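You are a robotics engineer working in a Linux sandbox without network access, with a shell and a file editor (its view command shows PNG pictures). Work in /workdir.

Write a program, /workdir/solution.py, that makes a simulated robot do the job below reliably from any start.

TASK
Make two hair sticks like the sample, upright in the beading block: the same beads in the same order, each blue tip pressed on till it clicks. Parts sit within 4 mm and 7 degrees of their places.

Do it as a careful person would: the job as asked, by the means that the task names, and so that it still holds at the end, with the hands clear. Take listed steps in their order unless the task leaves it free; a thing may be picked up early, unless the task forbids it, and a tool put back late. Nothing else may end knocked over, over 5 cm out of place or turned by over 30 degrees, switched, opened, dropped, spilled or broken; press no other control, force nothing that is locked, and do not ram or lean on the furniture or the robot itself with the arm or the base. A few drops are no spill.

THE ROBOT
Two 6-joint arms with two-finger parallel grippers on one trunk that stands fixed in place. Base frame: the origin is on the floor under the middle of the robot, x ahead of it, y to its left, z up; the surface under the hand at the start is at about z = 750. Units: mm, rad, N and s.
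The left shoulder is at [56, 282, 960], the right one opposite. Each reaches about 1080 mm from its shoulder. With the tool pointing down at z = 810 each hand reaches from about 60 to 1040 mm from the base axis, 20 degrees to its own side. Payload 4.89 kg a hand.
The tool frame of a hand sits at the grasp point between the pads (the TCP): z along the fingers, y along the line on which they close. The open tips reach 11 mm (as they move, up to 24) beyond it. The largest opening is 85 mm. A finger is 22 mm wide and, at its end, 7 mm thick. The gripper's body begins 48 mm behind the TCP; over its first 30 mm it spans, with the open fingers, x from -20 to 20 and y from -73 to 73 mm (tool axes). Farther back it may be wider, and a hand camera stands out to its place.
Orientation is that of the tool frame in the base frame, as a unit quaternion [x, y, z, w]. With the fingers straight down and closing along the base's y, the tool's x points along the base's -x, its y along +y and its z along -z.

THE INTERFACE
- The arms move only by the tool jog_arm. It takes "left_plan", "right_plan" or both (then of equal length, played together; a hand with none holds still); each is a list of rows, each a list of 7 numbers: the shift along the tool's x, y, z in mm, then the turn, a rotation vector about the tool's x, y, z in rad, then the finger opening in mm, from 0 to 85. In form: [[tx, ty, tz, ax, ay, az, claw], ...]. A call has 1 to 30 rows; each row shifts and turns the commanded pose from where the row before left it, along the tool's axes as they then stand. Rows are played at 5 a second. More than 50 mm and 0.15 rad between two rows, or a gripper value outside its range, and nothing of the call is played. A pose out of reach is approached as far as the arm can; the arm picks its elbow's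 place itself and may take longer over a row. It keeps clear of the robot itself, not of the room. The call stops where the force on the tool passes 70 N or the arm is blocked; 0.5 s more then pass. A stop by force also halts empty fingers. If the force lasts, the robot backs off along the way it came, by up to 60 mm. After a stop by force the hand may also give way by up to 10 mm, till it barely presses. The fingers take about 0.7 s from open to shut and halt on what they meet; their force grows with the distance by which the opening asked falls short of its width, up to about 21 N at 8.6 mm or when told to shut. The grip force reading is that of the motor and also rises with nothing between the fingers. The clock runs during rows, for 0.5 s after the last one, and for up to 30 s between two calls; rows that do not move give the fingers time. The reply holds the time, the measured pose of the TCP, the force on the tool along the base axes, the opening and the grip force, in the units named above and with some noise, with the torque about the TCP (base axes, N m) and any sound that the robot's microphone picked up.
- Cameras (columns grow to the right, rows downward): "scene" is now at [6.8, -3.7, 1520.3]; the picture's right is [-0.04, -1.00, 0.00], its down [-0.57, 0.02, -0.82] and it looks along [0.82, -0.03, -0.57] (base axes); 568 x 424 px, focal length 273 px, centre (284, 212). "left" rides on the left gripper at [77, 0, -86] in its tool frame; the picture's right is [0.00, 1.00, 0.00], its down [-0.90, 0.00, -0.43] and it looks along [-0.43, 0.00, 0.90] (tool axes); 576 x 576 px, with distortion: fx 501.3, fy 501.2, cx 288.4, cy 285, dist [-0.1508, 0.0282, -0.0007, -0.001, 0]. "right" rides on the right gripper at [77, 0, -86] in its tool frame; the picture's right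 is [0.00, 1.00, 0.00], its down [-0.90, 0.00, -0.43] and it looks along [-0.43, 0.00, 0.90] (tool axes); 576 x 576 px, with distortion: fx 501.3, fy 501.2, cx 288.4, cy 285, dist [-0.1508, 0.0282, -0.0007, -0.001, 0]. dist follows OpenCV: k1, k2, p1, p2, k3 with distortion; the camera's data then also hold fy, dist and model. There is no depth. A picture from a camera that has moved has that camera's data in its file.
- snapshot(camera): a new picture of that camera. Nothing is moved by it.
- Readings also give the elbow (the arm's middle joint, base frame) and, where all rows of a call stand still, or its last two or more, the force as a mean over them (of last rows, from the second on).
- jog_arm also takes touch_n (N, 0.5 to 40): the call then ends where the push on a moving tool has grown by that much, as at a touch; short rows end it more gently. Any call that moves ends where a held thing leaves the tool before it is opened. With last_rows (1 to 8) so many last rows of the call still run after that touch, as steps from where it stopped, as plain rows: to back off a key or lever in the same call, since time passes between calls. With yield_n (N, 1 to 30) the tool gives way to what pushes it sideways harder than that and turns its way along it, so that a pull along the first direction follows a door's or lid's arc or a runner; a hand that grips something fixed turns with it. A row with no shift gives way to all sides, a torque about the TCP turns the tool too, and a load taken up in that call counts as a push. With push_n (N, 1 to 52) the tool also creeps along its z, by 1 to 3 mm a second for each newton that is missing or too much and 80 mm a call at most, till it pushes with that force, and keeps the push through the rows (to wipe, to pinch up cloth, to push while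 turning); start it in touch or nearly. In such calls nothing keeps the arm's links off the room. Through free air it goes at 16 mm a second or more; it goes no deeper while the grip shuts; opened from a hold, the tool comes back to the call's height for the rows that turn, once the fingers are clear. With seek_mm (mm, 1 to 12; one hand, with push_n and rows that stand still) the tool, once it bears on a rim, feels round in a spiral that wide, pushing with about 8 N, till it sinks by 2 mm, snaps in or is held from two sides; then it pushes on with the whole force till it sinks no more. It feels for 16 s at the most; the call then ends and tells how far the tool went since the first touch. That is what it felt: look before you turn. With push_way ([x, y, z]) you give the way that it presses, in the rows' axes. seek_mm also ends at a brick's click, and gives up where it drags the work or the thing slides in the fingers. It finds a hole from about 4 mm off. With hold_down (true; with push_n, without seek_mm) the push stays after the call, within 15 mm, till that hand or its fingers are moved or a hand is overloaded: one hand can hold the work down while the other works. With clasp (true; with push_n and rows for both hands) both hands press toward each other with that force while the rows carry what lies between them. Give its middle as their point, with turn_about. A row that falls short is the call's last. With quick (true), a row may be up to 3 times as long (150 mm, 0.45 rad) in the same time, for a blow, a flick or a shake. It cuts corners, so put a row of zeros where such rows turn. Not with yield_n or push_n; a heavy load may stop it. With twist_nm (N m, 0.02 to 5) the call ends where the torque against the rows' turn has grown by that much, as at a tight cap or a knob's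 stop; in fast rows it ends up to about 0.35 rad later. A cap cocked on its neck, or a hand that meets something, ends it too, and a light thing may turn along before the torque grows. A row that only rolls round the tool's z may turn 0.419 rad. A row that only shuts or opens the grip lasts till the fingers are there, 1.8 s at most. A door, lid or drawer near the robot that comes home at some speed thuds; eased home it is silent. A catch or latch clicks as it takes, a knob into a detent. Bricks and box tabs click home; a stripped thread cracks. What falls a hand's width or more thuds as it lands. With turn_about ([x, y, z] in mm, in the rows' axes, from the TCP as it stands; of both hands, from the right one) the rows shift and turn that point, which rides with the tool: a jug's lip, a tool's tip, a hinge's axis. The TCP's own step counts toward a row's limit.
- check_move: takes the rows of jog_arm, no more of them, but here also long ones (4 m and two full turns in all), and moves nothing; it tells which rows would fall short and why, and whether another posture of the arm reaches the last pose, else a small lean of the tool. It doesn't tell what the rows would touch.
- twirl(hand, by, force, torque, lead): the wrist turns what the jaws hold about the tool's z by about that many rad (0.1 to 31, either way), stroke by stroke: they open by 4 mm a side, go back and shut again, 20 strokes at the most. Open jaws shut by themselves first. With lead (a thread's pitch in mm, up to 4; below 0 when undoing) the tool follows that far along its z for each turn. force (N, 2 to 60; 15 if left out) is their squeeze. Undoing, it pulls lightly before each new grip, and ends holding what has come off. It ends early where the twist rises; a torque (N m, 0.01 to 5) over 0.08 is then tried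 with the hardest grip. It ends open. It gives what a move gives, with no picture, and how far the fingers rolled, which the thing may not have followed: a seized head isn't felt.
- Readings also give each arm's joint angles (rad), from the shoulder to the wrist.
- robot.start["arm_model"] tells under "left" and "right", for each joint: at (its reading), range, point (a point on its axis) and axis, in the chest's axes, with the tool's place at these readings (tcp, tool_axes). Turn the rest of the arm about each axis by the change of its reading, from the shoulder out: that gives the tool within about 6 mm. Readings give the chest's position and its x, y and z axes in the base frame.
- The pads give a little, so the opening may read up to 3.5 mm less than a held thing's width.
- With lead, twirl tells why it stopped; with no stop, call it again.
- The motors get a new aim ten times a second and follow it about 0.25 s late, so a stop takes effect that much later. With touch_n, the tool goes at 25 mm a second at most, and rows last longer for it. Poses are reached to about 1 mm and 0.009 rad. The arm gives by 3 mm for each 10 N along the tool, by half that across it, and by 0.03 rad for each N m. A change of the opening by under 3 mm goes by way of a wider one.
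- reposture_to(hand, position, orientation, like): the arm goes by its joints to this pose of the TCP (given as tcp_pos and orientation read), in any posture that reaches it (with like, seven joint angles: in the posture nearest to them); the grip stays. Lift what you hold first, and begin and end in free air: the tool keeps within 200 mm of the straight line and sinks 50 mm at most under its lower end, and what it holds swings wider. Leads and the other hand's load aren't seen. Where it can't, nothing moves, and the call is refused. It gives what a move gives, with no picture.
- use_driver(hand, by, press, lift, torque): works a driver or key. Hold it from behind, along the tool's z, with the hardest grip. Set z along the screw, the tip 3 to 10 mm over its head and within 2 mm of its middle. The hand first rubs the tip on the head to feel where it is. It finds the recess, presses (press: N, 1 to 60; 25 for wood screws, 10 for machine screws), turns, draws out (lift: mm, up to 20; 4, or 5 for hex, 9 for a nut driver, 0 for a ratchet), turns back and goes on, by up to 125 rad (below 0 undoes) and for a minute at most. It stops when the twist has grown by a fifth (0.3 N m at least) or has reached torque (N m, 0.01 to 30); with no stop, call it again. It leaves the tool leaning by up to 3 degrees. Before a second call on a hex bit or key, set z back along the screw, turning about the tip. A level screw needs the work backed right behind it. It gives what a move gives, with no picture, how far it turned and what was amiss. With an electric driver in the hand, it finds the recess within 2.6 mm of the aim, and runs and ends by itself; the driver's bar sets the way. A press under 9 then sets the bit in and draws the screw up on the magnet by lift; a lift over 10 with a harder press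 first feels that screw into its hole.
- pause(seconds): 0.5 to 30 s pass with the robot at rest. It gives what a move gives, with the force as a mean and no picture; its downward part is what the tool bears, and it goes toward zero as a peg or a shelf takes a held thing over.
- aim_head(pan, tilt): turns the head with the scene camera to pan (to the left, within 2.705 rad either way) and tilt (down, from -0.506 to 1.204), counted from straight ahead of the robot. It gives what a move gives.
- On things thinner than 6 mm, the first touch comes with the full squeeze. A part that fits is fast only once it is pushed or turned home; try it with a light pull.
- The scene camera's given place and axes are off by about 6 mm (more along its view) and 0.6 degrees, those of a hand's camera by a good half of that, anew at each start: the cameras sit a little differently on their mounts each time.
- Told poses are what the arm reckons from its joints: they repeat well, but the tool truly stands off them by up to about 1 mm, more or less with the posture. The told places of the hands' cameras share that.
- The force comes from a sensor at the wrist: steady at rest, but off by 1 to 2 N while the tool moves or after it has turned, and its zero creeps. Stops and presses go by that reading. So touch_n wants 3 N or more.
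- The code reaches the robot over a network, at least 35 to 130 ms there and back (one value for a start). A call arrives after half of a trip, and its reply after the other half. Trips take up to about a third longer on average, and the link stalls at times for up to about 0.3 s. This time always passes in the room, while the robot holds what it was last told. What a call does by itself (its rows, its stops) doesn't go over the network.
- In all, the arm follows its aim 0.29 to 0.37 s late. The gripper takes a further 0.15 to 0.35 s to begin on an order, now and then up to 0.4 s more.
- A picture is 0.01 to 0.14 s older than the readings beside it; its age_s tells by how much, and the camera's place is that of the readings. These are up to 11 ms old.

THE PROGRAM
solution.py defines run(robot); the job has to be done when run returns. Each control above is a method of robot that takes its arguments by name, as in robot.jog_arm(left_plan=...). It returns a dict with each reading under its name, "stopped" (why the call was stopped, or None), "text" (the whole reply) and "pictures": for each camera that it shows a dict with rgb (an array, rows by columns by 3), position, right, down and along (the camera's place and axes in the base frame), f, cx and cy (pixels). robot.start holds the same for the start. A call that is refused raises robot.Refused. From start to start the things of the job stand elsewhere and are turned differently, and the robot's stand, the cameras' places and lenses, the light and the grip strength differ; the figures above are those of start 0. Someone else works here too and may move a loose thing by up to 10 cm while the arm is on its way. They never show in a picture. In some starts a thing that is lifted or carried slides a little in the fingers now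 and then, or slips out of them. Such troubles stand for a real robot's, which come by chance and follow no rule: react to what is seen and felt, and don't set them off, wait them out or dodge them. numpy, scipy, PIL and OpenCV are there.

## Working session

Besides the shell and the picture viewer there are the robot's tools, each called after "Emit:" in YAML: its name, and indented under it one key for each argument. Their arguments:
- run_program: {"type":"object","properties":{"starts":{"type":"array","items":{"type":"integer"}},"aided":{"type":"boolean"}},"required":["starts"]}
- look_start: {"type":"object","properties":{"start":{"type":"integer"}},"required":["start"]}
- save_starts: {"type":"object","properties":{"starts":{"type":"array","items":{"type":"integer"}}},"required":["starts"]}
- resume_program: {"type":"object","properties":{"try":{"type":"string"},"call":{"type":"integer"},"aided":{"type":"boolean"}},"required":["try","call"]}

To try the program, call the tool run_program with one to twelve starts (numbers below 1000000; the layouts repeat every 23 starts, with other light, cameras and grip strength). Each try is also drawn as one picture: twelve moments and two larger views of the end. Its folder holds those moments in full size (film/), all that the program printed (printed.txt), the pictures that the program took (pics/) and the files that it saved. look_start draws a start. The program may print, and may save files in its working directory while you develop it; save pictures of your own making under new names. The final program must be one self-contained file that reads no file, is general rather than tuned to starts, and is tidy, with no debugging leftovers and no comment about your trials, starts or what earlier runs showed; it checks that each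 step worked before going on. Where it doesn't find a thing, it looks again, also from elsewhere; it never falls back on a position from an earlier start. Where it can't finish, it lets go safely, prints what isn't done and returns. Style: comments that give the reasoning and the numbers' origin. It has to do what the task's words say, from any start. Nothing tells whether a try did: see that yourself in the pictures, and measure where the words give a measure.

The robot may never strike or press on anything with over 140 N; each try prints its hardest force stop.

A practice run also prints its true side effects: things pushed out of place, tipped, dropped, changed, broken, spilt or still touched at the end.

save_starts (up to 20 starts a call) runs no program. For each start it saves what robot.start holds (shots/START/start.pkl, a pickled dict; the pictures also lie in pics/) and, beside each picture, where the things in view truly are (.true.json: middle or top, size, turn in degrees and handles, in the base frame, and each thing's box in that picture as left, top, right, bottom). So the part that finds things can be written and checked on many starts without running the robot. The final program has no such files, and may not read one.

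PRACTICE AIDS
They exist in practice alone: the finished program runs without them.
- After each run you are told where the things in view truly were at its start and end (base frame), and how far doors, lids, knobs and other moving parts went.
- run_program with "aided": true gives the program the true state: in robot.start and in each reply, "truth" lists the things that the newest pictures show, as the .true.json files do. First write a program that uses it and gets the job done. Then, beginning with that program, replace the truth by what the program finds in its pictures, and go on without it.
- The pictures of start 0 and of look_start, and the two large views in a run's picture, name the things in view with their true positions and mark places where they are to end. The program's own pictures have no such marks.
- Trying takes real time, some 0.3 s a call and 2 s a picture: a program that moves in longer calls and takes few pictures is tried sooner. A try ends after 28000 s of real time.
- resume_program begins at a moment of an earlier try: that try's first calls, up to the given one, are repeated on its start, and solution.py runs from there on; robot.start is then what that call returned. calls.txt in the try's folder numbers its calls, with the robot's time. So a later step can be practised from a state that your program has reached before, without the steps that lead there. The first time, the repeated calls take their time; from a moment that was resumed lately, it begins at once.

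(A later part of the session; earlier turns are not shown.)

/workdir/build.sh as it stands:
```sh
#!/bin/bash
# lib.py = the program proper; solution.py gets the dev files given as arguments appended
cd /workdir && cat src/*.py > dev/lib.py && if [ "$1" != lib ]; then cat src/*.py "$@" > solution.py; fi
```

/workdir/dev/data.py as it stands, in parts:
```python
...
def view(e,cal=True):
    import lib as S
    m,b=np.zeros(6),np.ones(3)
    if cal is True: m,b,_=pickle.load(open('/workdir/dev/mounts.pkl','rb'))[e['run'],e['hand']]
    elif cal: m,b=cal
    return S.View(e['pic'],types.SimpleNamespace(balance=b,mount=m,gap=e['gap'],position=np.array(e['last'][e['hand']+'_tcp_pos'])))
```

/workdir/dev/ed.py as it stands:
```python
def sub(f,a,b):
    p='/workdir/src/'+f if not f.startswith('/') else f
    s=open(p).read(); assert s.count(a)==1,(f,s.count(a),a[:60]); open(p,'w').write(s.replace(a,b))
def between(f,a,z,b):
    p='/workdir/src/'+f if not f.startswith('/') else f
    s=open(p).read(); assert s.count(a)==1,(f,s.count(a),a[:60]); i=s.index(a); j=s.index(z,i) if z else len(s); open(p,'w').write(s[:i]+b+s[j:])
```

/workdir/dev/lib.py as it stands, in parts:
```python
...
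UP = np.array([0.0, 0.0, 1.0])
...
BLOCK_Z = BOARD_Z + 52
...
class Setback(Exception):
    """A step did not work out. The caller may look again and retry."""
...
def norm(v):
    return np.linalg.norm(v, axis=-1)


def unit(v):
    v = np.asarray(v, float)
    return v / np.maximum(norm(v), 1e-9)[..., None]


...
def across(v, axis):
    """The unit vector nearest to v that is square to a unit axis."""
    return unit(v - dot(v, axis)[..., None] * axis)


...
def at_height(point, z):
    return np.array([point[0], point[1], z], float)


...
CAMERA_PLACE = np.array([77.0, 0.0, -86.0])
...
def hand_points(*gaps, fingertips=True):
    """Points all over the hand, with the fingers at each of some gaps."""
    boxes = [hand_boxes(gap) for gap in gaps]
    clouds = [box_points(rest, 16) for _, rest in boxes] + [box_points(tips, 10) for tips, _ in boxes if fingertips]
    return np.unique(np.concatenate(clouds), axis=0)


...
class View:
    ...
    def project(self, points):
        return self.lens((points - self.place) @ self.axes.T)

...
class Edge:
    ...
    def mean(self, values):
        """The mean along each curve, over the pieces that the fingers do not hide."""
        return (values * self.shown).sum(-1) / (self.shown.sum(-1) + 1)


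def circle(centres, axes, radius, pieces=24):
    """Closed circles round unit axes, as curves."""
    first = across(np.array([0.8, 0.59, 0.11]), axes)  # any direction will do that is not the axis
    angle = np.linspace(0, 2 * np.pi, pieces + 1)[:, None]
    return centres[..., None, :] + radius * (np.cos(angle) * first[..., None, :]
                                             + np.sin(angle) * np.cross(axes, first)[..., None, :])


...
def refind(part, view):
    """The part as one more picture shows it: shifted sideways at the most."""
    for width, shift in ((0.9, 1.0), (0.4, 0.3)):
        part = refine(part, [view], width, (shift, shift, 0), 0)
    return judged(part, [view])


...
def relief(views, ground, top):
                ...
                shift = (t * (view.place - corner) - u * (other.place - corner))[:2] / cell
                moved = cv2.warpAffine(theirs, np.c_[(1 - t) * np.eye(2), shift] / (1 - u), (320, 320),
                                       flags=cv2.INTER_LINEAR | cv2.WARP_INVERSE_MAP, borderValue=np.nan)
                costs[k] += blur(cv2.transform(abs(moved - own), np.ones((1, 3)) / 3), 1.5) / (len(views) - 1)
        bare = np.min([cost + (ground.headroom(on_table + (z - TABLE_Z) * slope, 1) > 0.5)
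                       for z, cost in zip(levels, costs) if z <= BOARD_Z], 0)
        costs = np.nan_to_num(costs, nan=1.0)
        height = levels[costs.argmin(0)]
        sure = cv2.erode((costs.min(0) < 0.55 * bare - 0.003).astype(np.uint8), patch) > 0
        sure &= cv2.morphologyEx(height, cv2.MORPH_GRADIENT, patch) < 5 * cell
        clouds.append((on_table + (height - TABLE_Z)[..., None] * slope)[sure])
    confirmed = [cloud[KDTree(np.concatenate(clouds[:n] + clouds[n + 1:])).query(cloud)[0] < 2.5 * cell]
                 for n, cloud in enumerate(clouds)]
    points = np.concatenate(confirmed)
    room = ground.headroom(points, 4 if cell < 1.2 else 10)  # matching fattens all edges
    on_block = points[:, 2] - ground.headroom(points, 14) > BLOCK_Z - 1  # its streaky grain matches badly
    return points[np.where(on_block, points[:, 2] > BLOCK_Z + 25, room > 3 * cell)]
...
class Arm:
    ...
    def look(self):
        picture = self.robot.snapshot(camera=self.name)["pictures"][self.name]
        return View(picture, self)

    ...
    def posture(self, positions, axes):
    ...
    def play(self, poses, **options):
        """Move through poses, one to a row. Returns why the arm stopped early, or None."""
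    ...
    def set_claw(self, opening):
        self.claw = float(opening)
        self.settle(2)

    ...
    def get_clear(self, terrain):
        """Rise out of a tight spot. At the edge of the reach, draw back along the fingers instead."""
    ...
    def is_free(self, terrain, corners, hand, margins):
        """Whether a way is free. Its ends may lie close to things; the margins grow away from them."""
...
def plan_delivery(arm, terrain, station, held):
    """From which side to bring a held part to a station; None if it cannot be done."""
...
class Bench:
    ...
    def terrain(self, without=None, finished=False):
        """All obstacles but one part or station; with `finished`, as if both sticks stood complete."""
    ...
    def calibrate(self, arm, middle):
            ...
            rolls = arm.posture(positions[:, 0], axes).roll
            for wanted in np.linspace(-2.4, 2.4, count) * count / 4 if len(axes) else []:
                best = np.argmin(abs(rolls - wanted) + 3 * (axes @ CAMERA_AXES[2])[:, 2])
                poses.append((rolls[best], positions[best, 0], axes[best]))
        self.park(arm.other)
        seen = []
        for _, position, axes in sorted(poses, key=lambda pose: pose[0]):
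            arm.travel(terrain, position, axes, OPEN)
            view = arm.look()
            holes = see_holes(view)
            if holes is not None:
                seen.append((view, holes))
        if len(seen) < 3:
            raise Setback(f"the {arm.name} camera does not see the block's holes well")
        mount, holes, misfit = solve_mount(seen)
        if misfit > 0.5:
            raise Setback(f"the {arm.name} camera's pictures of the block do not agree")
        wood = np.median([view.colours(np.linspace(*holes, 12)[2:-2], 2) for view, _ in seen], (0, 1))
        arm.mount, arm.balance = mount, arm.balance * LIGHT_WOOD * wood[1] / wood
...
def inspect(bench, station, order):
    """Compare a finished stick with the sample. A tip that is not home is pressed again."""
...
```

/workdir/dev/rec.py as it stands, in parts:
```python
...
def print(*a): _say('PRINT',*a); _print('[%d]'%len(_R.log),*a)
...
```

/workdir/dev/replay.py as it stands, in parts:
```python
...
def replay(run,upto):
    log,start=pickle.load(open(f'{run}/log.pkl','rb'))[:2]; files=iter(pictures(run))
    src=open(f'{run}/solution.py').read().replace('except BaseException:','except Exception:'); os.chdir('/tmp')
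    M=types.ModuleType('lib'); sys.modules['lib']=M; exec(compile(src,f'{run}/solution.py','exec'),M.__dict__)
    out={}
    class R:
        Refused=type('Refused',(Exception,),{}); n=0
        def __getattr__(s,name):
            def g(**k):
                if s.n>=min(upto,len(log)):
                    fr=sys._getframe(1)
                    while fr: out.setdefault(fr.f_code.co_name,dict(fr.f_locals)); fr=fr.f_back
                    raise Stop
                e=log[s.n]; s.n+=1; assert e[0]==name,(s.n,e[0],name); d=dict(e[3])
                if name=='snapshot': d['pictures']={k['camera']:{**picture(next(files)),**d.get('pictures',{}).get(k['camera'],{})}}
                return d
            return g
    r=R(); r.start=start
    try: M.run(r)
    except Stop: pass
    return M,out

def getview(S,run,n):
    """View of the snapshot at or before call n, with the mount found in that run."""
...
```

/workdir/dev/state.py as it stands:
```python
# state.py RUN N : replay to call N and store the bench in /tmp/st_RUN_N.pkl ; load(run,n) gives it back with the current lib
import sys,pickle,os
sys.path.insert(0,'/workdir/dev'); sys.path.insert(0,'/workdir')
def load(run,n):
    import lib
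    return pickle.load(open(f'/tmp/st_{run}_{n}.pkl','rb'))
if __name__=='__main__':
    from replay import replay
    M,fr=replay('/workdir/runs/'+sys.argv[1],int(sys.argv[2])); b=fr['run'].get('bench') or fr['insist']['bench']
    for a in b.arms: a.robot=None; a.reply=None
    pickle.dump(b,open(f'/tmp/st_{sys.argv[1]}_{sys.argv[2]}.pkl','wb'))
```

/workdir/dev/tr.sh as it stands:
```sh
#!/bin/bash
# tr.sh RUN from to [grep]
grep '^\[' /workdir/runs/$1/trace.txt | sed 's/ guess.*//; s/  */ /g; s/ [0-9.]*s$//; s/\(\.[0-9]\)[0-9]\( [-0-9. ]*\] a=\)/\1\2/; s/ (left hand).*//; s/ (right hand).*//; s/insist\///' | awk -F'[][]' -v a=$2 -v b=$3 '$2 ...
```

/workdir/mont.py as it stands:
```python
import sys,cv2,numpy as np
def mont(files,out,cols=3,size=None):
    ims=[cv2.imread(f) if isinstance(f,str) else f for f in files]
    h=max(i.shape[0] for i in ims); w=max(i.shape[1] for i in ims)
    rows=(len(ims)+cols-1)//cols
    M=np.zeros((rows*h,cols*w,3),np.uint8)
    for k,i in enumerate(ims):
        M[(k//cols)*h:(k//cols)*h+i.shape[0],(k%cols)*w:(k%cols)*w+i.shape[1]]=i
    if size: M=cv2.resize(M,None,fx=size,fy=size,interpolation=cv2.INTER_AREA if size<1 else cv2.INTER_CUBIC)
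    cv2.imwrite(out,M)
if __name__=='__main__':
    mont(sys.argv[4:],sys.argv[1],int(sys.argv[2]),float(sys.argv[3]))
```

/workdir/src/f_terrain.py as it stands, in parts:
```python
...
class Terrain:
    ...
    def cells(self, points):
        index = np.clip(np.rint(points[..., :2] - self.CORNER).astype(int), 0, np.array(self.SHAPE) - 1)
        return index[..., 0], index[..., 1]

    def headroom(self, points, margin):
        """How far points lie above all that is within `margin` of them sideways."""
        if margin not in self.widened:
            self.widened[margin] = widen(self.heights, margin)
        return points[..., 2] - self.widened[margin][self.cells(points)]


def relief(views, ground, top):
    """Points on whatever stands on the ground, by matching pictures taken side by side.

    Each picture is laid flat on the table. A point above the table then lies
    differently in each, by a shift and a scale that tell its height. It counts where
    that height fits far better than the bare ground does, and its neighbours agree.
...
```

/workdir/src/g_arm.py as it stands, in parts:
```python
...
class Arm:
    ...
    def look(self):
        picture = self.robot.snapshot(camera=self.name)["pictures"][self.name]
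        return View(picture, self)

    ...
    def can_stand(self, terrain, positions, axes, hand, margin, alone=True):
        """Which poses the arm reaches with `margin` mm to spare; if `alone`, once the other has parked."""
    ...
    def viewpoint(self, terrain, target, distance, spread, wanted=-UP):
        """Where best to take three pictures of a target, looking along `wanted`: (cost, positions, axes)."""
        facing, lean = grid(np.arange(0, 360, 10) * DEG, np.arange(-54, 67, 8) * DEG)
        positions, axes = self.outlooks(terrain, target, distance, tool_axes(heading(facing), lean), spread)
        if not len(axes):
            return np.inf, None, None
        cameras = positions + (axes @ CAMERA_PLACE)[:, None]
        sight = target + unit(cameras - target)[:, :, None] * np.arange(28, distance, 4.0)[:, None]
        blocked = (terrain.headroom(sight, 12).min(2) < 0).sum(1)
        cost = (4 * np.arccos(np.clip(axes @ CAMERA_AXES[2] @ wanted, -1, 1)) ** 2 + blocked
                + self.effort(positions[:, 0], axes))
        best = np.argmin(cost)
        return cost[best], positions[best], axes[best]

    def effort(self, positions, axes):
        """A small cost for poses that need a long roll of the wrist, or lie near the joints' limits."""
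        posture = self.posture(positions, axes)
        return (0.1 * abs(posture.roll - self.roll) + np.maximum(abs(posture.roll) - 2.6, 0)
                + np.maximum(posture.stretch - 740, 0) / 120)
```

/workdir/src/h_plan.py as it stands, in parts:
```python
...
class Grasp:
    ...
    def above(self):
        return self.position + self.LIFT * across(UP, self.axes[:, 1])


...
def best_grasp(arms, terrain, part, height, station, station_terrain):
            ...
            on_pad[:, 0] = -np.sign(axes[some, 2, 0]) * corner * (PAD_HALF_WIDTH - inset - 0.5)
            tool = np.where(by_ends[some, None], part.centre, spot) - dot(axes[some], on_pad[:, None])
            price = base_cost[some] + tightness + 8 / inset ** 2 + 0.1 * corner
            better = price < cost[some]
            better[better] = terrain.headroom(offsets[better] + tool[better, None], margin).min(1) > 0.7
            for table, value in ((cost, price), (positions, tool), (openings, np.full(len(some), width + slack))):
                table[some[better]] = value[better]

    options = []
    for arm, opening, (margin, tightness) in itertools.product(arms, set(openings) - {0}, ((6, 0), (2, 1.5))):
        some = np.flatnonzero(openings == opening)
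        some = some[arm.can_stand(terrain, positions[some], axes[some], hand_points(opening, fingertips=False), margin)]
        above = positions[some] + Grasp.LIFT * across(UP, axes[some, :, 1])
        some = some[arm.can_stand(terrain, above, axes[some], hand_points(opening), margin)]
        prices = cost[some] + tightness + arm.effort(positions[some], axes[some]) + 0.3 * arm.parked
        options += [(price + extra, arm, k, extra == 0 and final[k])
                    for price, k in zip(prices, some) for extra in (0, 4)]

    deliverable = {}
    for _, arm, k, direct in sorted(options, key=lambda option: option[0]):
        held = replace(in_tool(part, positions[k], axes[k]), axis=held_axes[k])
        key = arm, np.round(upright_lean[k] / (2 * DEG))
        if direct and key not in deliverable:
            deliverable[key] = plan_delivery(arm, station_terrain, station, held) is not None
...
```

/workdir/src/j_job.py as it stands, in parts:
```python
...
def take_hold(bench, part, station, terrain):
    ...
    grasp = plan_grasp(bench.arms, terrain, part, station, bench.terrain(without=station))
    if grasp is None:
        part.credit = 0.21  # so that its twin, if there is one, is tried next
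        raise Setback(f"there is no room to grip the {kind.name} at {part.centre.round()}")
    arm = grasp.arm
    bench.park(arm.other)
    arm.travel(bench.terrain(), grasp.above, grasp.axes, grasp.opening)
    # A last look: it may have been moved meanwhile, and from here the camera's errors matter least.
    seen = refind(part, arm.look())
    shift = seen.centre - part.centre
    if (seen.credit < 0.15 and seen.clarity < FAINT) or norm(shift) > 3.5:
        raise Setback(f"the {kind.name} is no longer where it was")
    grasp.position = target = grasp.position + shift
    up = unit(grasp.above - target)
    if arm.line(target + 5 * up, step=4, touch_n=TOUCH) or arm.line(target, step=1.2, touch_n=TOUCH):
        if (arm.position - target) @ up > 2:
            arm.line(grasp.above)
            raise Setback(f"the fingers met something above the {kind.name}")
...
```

View /tmp/t.png

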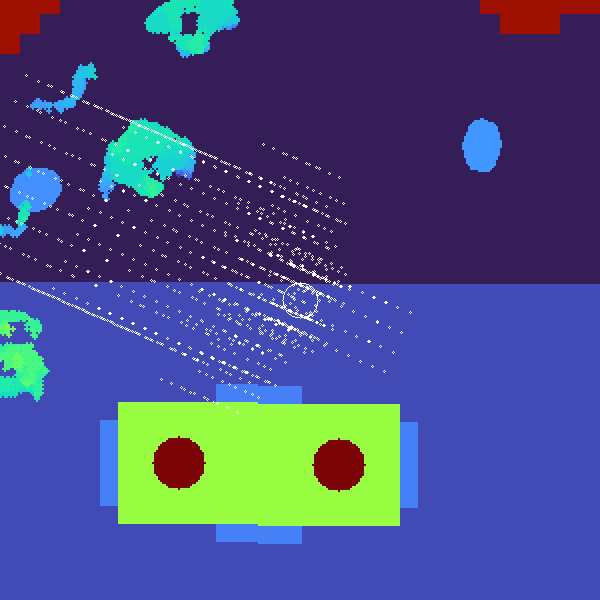

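```bash
cd /workdir; cat > /tmp/e.py <<'E'
from ed import *
between('g_arm.py','    def ways(self, position, axes):','    @property\n    def bulk','''    def ways(self, ends):
        """Ways between two corners: straight, or over the top at some level."""
        ways = [ends]
        levels = np.arange(min(p[2] for p, _, _ in ends), 1100, 45)
        for level, back, back_at_end, rise in itertools.product(levels, (0, 70, 160), (0, 70, 160), (0, 1)):
            # Drawing back toward the shoulder gains reach, and room to turn the hand in.
            sides = []
            for (p, z, roll), pull in zip(ends, (back, back_at_end)):
                high = at_height(p, max(level, p[2]))
                sides.append([(high if rise else p, z, roll),
                              (high + pull * across(self.shoulder - p, UP), z, roll)])
            ways.append([ends[0], *sides[0], *sides[1][::-1], ends[1]])
        return [[b for a, b in zip([None] + way, way) if a is None or norm(b[0] - a[0]) > 0 or b[1] is not a[1]]
                for way in ways]

    @staticmethod
    def detours(ends):
        """Ways that swerve and tilt the hand at random, for ends that are hemmed in at the edge of the reach."""
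        dice = np.random.default_rng(0)
        return [[ends[0], *[(at_height(p + dice.normal(0, 40, 3), max(level, p[2])),
                             unit(z + dice.normal(0, 0.25, 3)), roll) for p, z, roll in ends], ends[1]]
                for level in dice.uniform(BLOCK_Z + 60, 1100, 600)]

''')
between('g_arm.py','    def travel(self, terrain','        stopped = self.play(list(zip','''    def find_way(self, terrain, position, axes):
        """The corners of a short free way to a pose, a roomy one if there is one."""
        ends = [(p, a[:, 2], float(self.posture(p, a).roll)) for p, a in (self.aim, (position, axes))]
        hand = self.bulk
        for ways, margins in itertools.product((self.ways, self.detours), ((3, 12, 24), (1, 6, 8))):
            for way in sorted(ways(ends), key=lambda way: sum(norm(b[0] - a[0]) for a, b in zip(way, way[1:]))):
                if self.is_free(terrain, way, hand, margins):
                    return way
        raise Setback(f"the {self.name} arm has no free way to {position.round()}")

    def travel(self, terrain, position, axes, claw=None):
        """Go to a pose through free air. To keep the hand slim on the way, the fingers close first or open last."""
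        self.get_clear(terrain)
        if claw is not None and claw < self.claw:
            self.set_claw(claw)
        corners = self.find_way(terrain, position, axes)
''')
E
cd dev; PYTHONPATH=. python3 /tmp/e.py; cd ..; ./build.sh lib; cat > /tmp/a.py <<'E'
import sys,time; sys.path.insert(0,'/workdir/dev'); sys.path.insert(0,'/workdir')
from state import load
from lib import *
np.set_printoptions(precision=2,suppress=True,linewidth=200)
b=load('015_start12',262)
arm=b.holder
T=b.terrain()
st=[s for s in b.stations][0]
plan=plan_delivery(arm,b.terrain(without=st),st,arm.held)
for tgt in (arm.parking,(plan.lookouts[0],plan.axes),(plan.lookouts[1],plan.axes)):
    t=time.time()
    try: print(arm.find_way(T,*tgt))
    except Setback as e: print(e)
    ends = [(p, a[:, 2], float(arm.posture(p, a).roll)) for p, a in (arm.aim, tgt)]
    print(time.time()-t, sum(arm.is_free(T,w,arm.bulk,(1,6,8)) for w in arm.detours(ends)))
E
python3 /tmp/a.py
```

```text
[(array([907.93, 130.71, 821.92]), array([-0.18, -0.4 , -0.9 ]), 1.1895901453657416), (array([930.98, 194.42, 932.06]), array([ 0.01, -0.31, -0.95]), 1.1895901453657416), (array([ 510.75,  443.22, 1089.9 ]), array([ 0.16, -0.32, -0.94]), 1.1919999999999997), (array([ 460. ,  419.9, 1089.9]), array([ 0.29,  0.  , -0.96]), 1.1919999999999997)]
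1.1869359016418457 77
[(array([907.93, 130.71, 821.92]), array([-0.18, -0.4 , -0.9 ]), 1.1895901453657416), (array([914.34, 104.61, 981.58]), array([ 0.2 , -0.3 , -0.93]), 1.1895901453657416), (array([793.59, 105.72, 981.58]), array([-0.18, -0.47, -0.86]), 1.4966750086731522), (array([798.66, 151.74, 977.  ]), array([-0.05, -0.44, -0.9 ]), 1.4966750086731522)]
0.6587169170379639 66
[(array([907.93, 130.71, 821.92]), array([-0.18, -0.4 , -0.9 ]), 1.1895901453657416), (array([932.16, 147.5 , 937.64]), array([-0.03, -0.46, -0.89]), 1.1895901453657416), (array([897.41, 134.1 , 977.  ]), array([ 0.06,  0.07, -1.  ]), 1.5021203197570747), (array([858.33, 145.46, 977.  ]), array([-0.05, -0.44, -0.9 ]), 1.5021203197570747)]
0.4469144344329834 68
```

```bash
cd /workdir; dev/tr.sh 015_start5 100 160; python3 dev/show.py 015_start5 pics 0.8 114 118 122; 
```

```text
[104] fit_upright_tip blue tip c=[932.2 99.52 937.54] a=[0. 0. 1.] cl=2.38 cr=0.91 ERR=[ 0.3 101.5 170.5] tilt 0/0
[110] fit_upright_tip blue tip c=[931.3 99.21 937.72] a=[0. 0. 1.] cl=2.75 cr=0.72 ERR=[ -0.7 101.2 170.7] tilt 0/0
[110] read_stick (blue tip c=[931.3 99.21 937.72] a=[0. 0. 1.] cl=2.75 cr=0.72 ERR=[ -0.7 101.2 170.7] tilt 0/0; (red bead; white bead; green bead; yellow bead))
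[110] PRINT The sample, from the collar up: red bead, white bead, green bead, yellow bead
[110] plan_grasp left p=[813.62 -4.14 785.63] z=[ 0.67 -0. -0.74] y=[-0.02 -1. -0.02] open=32.0 final=True held=[-7. 0. 20.84] [ 0.62 -0. -0.78]
[110] plan_grasp right p=[ 927.8 -168.76 786.13] z=[ 0.29 0.33 -0.9 ] y=[ 0.7 -0.72 -0.04] open=27.0 final=True held=[-7. -0. 20.97] [ 0.44 0. -0.9 ]
[110] plan_grasp None
[117] examine blue tip c=[932.2 -1.68 767.5 ] a=[0. 0. 1.] cl=1.53 cr=0.75 ERR=[0.2 0.3 0.5] tilt 0/0
[117] plan_grasp right p=[934.28 -3.81 786.97] z=[ 0.24 0.1 -0.96] y=[0.01 0.99 0.11] open=25.91794871794872 final=False held=[ 6.74 -0. 18.5 ] [-0.1 -0. -0.99]
[120] refind blue tip c=[931.6 -2.11 767.5 ] a=[0. 0. 1.] cl=0.66 cr=0.00 ERR=[-0.3 -0.1 0.5] tilt 0/0
[120] PRINT Trying again: the blue tip is no longer where it was.
[120] plan_grasp right p=[813.62 -4.14 785.63] z=[ 0.67 -0. -0.74] y=[-0.02 -1. -0.02] open=32.0 final=True held=[-7. 0. 20.84] [ 0.62 -0. -0.78]
[120] plan_grasp right p=[ 928.88 -169.08 786.13] z=[ 0.14 0.42 -0.9 ] y=[ 0.92 -0.4 -0.04] open=27.0 final=True held=[-7. -0. 20.97] [ 0.42 0. -0.91]
[120] plan_grasp None
[127] examine blue tip c=[932.1 -1.69 767.5 ] a=[0. 0. 1.] cl=1.46 cr=0.62 ERR=[0.2 0.3 0.5] tilt 0/0
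[127] plan_grasp right p=[934.22 -3.82 786.97] z=[ 0.24 0.1 -0.96] y=[0.01 0.99 0.11] open=25.91794871794872 final=False held=[ 6.74 -0. 18.5 ] [-0.1 -0. -0.99]
[130] refind blue tip c=[931.6 -1.72 767.5 ] a=[0. 0. 1.] cl=0.54 cr=0.00 ERR=[-0.4 0.3 0.5] tilt 0/0
[130] PRINT Trying again: the blue tip is no longer where it was.
[130] plan_grasp right p=[813.62 -4.14 785.63] z=[ 0.67 -0. -0.74] y=[-0.02 -1. -0.02] open=32.0 final=True held=[-7. 0. 20.84] [ 0.62 -0. -0.78]
[130] plan_grasp right p=[ 928.88 -169.08 786.13] z=[ 0.14 0.42 -0.9 ] y=[ 0.92 -0.4 -0.04] open=27.0 final=True held=[-7. -0. 20.97] [ 0.42 0. -0.91]
[130] plan_grasp None
[137] examine blue tip c=[932.1 -1.75 767.5 ] a=[0. 0. 1.] cl=1.51 cr=0.70 ERR=[0.2 0.3 0.5] tilt 0/0
[137] plan_grasp right p=[934.24 -3.88 786.97] z=[ 0.24 0.1 -0.96] y=[0.01 0.99 0.11] open=25.91794871794872 final=False held=[ 6.74 -0. 18.5 ] [-0.1 -0. -0.99]
[140] refind blue tip c=[931.9 -1.72 767.5 ] a=[0. 0. 1.] cl=0.64 cr=0.00 ERR=[-0. 0.3 0.5] tilt 0/0
[140] PRINT Trying again: the blue tip is no longer where it was.
[140] plan_grasp right p=[813.62 -4.14 785.63] z=[ 0.67 -0. -0.74] y=[-0.02 -1. -0.02] open=32.0 final=True held=[-7. 0. 20.84] [ 0.62 -0. -0.78]
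[140] plan_grasp right p=[ 928.88 -169.08 786.13] z=[ 0.14 0.42 -0.9 ] y=[ 0.92 -0.4 -0.04] open=27.0 final=True held=[-7. -0. 20.97] [ 0.42 0. -0.91]
[140] plan_grasp None
[147] examine blue tip c=[932.2 -1.48 767.5 ] a=[0. 0. 1.] cl=1.43 cr=0.67 ERR=[0.2 0.5 0.5] tilt 0/0
[147] plan_grasp right p=[934.28 -3.61 786.97] z=[ 0.24 0.1 -0.96] y=[0.01 0.99 0.11] open=25.91794871794872 final=False held=[ 6.74 -0. 18.5 ] [-0.1 -0. -0.99]
[150] refind blue tip c=[931.3 -2.1 767.5 ] a=[0. 0. 1.] cl=0.59 cr=0.00 ERR=[-0.6 -0.1 0.5] tilt 0/0
[150] PRINT Trying again: the blue tip is no longer where it was.
[150] plan_grasp right p=[813.62 -4.14 785.63] z=[ 0.67 -0. -0.74] y=[-0.02 -1. -0.02] open=32.0 final=True held=[-7. 0. 20.84] [ 0.62 -0. -0.78]
[150] plan_grasp right p=[ 928.88 -169.08 786.13] z=[ 0.14 0.42 -0.9 ] y=[ 0.92 -0.4 -0.04] open=27.0 final=True held=[-7. -0. 20.97] [ 0.42 0. -0.91]
[150] plan_grasp None
[157] examine blue tip c=[932.3 -1.65 767.5 ] a=[0. 0. 1.] cl=1.51 cr=0.73 ERR=[0.4 0.4 0.5] tilt 0/0
[157] plan_grasp right p=[934.4 -3.78 786.97] z=[ 0.24 0.1 -0.96] y=[0.01 0.99 0.11] open=25.91794871794872 final=False held=[ 6.74 -0. 18.5 ] [-0.1 -0. -0.99]
[160] refind blue tip c=[931.9 -1.98 767.5 ] a=[0. 0. 1.] cl=0.63 cr=0.00 ERR=[-0. 0. 0.5] tilt 0/0
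[160] PRINT Trying again: the blue tip is no longer where it was.
[160] plan_grasp right p=[813.62 -4.14 785.63] z=[ 0.67 -0. -0.74] y=[-0.02 -1. -0.02] open=32.0 final=True held=[-7. 0. 20.84] [ 0.62 -0. -0.78]
[160] plan_grasp right p=[ 928.88 -169.08 786.13] z=[ 0.14 0.42 -0.9 ] y=[ 0.92 -0.4 -0.04] open=27.0 final=True held=[-7. -0. 20.97] [ 0.42 0. -0.91]
[160] plan_grasp None
```

View /tmp/m.png

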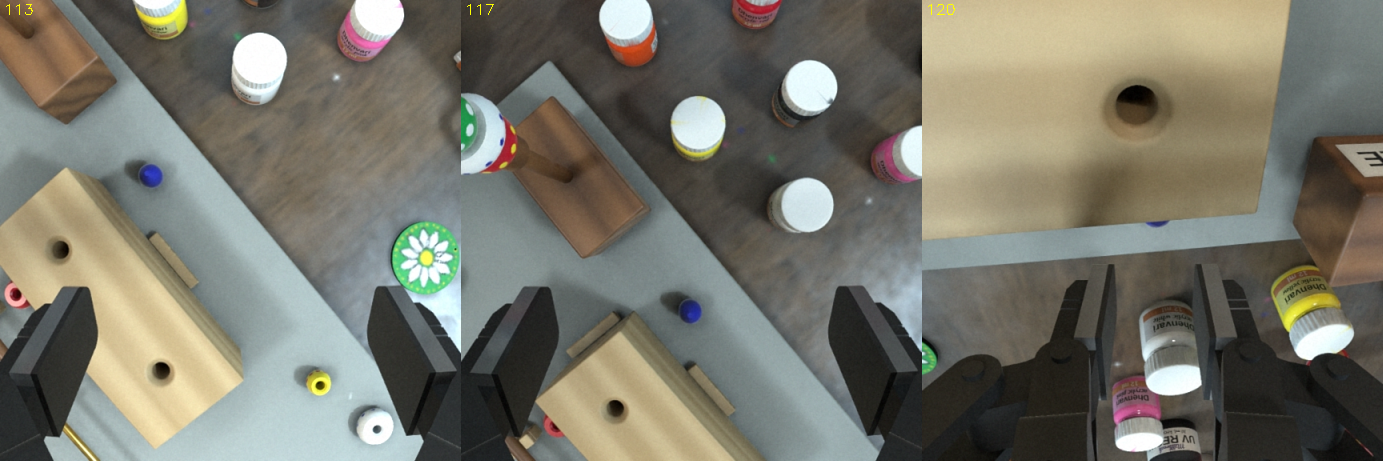

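```bash
cd /workdir; cat > /tmp/e.py <<'E'
from ed import *
sub('f_terrain.py','''        return points[..., 2] - self.widened[margin][self.cells(points)]
''','''        return points[..., 2] - self.widened[margin][self.cells(points)]

    def hides(self, points, cameras, beyond, margin):
        """Whether the sight of points is barred, by something more than `beyond` mm from them."""
        rays = cameras - points
        steps = np.arange(beyond, norm(rays).max(initial=beyond + 1), 4.0)[:, None]
        return self.headroom(points[..., None, :] + unit(rays)[..., None, :] * steps, margin).min(-1) < 0
''')
sub('g_arm.py','''        cameras = positions + (axes @ CAMERA_PLACE)[:, None]
        sight = target + unit(cameras - target)[:, :, None] * np.arange(28, distance, 4.0)[:, None]
        blocked = (terrain.headroom(sight, 12).min(2) < 0).sum(1)
''','''        blocked = terrain.hides(target, positions + (axes @ CAMERA_PLACE)[:, None], 28, 12).sum(1)
''')
sub('h_plan.py','''        some = some[arm.can_stand(terrain, above, axes[some], hand_points(opening), margin)]
        prices = cost[some] + tightness + arm.effort(positions[some], axes[some]) + 0.3 * arm.parked
''','''        some = some[arm.can_stand(terrain, above[some], axes[some], hand_points(opening), margin)]
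        prices = (cost[some] + tightness + arm.effort(positions[some], axes[some]) + 0.3 * arm.parked
                  + 0.5 * terrain.hides(spot, above[some] + axes[some] @ CAMERA_PLACE, 10, 5))
''')
sub('h_plan.py','''        above = positions[some] + Grasp.LIFT * across(UP, axes[some, :, 1])
''','')
sub('h_plan.py','''    options = []
    for arm, opening,''','''    options, above = [], positions + Grasp.LIFT * across(UP, axes[..., 1])
    for arm, opening,''')
sub('j_job.py','''    seen = refind(part, arm.look())
''','''    view = arm.look()
    seen = part if terrain.hides(part.surface, view.place, 14, 0).mean() > 0.15 else refind(part, view)
''')
E
cd dev; PYTHONPATH=. python3 /tmp/e.py; cd ..; ./build.sh lib; dev/tr.sh 015_start20 395 440; python3 dev/show.py 015_start20 pics 0.8 398 400 402 405 412 414
```

```text
[396] fit_upright_tip blue tip c=[878.0 -38.95 936.35] a=[0. 0. 1.] cl=2.40 cr=0.80 ERR=[1. 0. 0.4] tilt 0/1
[396] read_stick (blue tip c=[878.0 -38.95 936.35] a=[0. 0. 1.] cl=2.40 cr=0.80 ERR=[1. 0. 0.4] tilt 0/1; (red bead; white bead; green bead; yellow bead))
[402] examine red bead c=[ 762.6 -280.23 757. ] a=[0. 0. 1.] cl=1.87 cr=0.80 ERR=[-0.3 -0.2 0. ] tilt 0/0
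[402] plan_grasp right p=[ 764.65 -282.89 777.46] z=[-0.26 0.35 -0.9 ] y=[0.8 0.59 0. ] open=32.0 final=True held=[-6. 0. 19.84] [ 0.44 0. -0.9 ]
[405] refind red bead c=[ 762.4 -280.49 757. ] a=[0. 0. 1.] cl=2.66 cr=0.88 ERR=[-0.5 -0.5 0. ] tilt 0/0
[408] pick gap=17.9 held=[-5.87 -0. 19.95]
[414] fit_pin (pin c=[874.4 39.99 930.79] a=[-0.01 0. 1. ] cl=1.44 cr=0.00; collar c=[874.46 40.01 867.98] a=[-0.01 0. 1. ] cl=1.77 cr=0.00)
[414] sight_mouth [874.4 39.99 934.79]
[414] fit_held red bead c=[-15.6 -0.79 11.29] a=[ 0.95 0.07 -0.32] cl=2.48 cr=0.00 ERR=[-0.5 0.8 -1. ] tilt 46/27
[414] line_up SETBACK the red bead has turned too far in the fingers
[414] PRINT Trying again: the red bead has turned too far in the fingers.
[419] fit_pin (pin c=[874.7 40.15 929.97] a=[-0. 0. 1.] cl=1.15 cr=0.00; collar c=[875.26 40.02 866.83] a=[-0. 0. 1.] cl=0.00 cr=0.00)
[419] sight_mouth [874.73 40.16 933.97]
[419] fit_held red bead c=[-15.8 -0.87 11.28] a=[ 0.95 0. -0.3 ] cl=2.34 cr=0.00 ERR=[ 1.1 0.9 -1. ] tilt 4/54
[422] fit_held red bead c=[-16.2 -0.78 11.63] a=[ 0.95 -0.01 -0.32] cl=2.10 cr=0.00 ERR=[ 1.7 0.4 -1.3] tilt 4/54
[425] fit_held red bead c=[-16.7 -0.6 12.16] a=[ 0.38 -0.43 -0.82] cl=2.21 cr=0.00 ERR=[ 1.3 0.3 -2.1] tilt 52/52
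[426] STOPPED make_sticks/add/put_in_place/line_up/line/play stopped in row 3
[426] HEARD make_sticks/add/put_in_place/line_up/line/play ['heard: thud']
[427] HEARD make_sticks/add/put_in_place/line_up/line/play ['heard: thud, thud']
[428] line_up SETBACK the red bead has slipped out of the fingers
[428] PRINT Trying again: the red bead has slipped out of the fingers.
```

View /tmp/m.png

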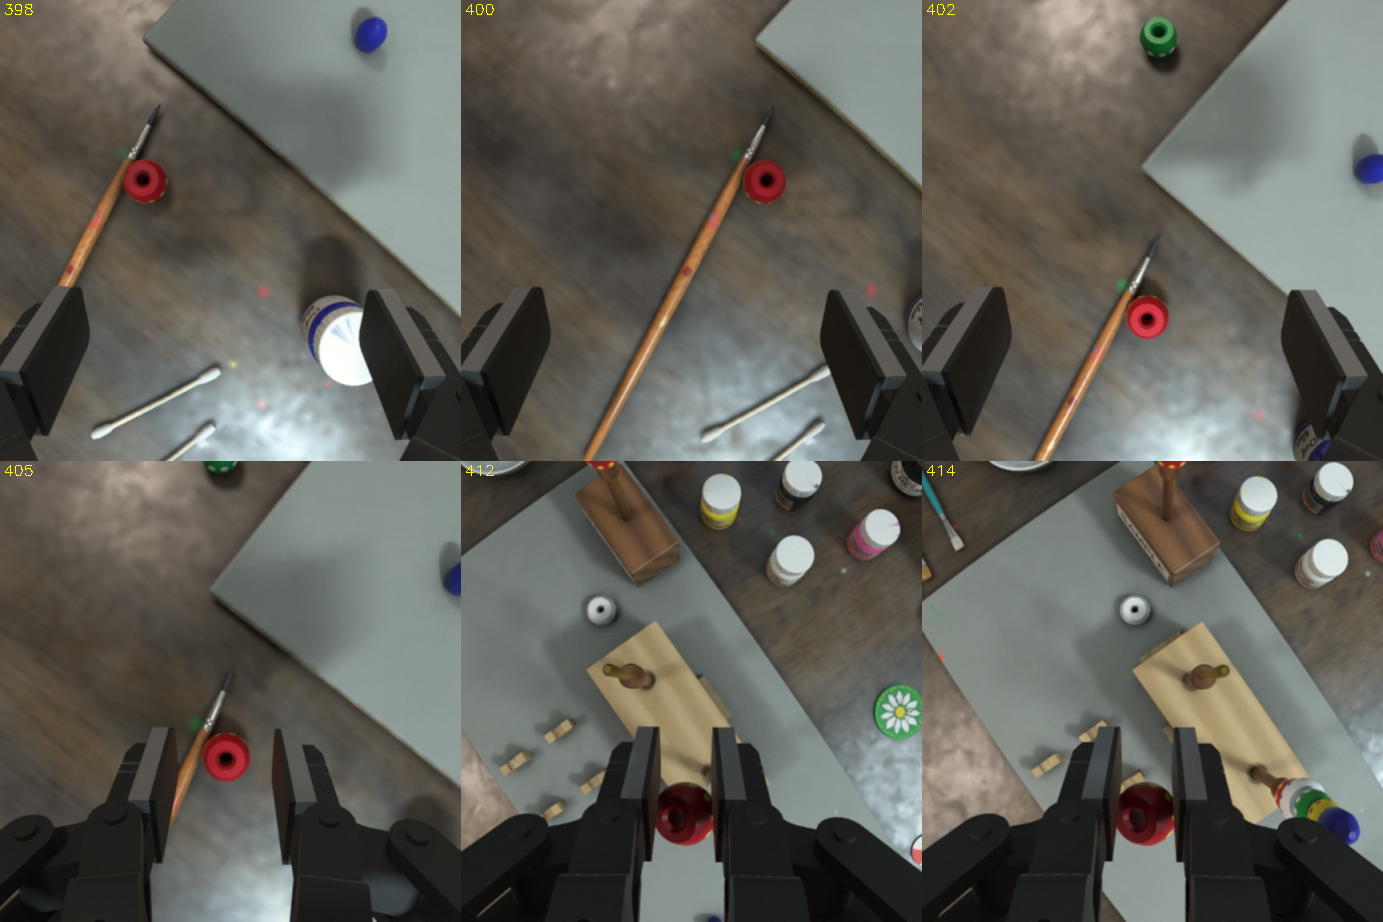

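```bash
cd /workdir; cat > /tmp/a.py <<'E'
import sys,time,inspect; sys.path.insert(0,'/workdir/dev'); sys.path.insert(0,'/workdir')
from state import load
from replay import *
import lib as S
from lib import *
from mont import mont
def variant(a,b):
    src=inspect.getsource(S.relief); 
    for x,y in zip(a,b): assert x in src; src=src.replace(x,y)
    d=dict(S.__dict__); exec(src,d); return d['relief']
r2=variant(['costs.min(0) < 0.55 * bare - 0.003'],['costs.min(0) < np.maximum(0.55 * bare - 0.003, 0.85*bare-0.016)'])
b=load('015_start20',402)
run='/workdir/runs/015_start20'
log=pickle.load(open(run+'/log.pkl','rb'))[0]
ex=[n+1 for n,e in enumerate(log) if e[0]=='snapshot' and e[1].endswith('examine/photograph/look')]
groups=[ex[i:i+3] for i in range(0,len(ex),3)]
print(groups)
ims=[]
for g in groups[2:14]:
    vs=[getview(S,run,n) for n in g]
    im=vs[0].rgb.clip(0,255).astype(np.uint8)[:,:,::-1].copy()
    for f,c in ((r2,(0,255,255)),(S.relief,(255,0,255))):
        for p in vs[0].project(f(vs,b.jig,BLOCK_Z+10)): cv2.circle(im,(int(p[0]),int(p[1])),0,c)
    ims.append(cv2.resize(im,None,fx=.75,fy=.75,interpolation=cv2.INTER_AREA))
mont(ims,'/tmp/m.png',4)
E
python3 /tmp/a.py
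```

```text
Traceback (most recent call last):
  File "/tmp/a.py", line 11, in <module>
    r2=variant(['costs.min(0) < 0.55 * bare - 0.003'],['costs.min(0) < np.maximum(0.55 * bare - 0.003, 0.85*bare-0.016)'])
  File "/tmp/a.py", line 8, in variant
    src=inspect.getsource(S.relief);
        ^^^^^^^^^^^^^^^^^
AttributeError: 'function' object has no attribute 'getsource'
```

View /tmp/m.png

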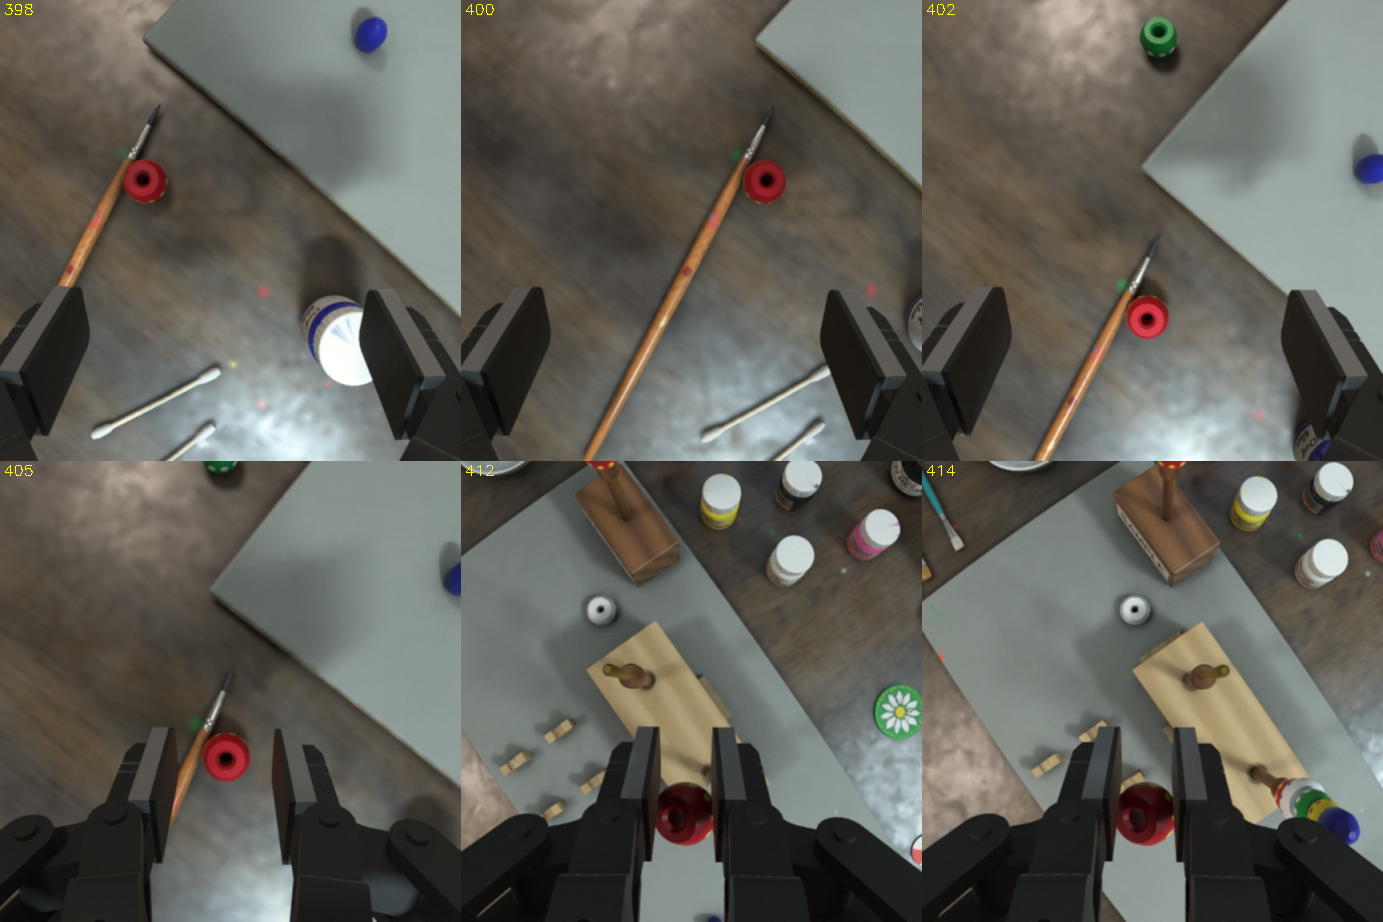

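```bash
cd /workdir; sed -i 's/^import sys,time,inspect;/import sys,time,inspect as I;/; s/inspect.getsource/I.getsource/' /tmp/a.py; python3 /tmp/a.py && cp /tmp/a.py dev/t_relief3.py
```

```text
[[96, 98, 100], [116, 118, 120], [137, 139, 141], [143, 145, 147], [179, 181, 183], [216, 218, 220], [249, 251, 253], [282, 284, 286], [313, 315, 317], [345, 347, 349], [398, 400, 402], [446, 448, 450], [470, 472, 474], [557, 559, 561], [575, 577, 579]]
```

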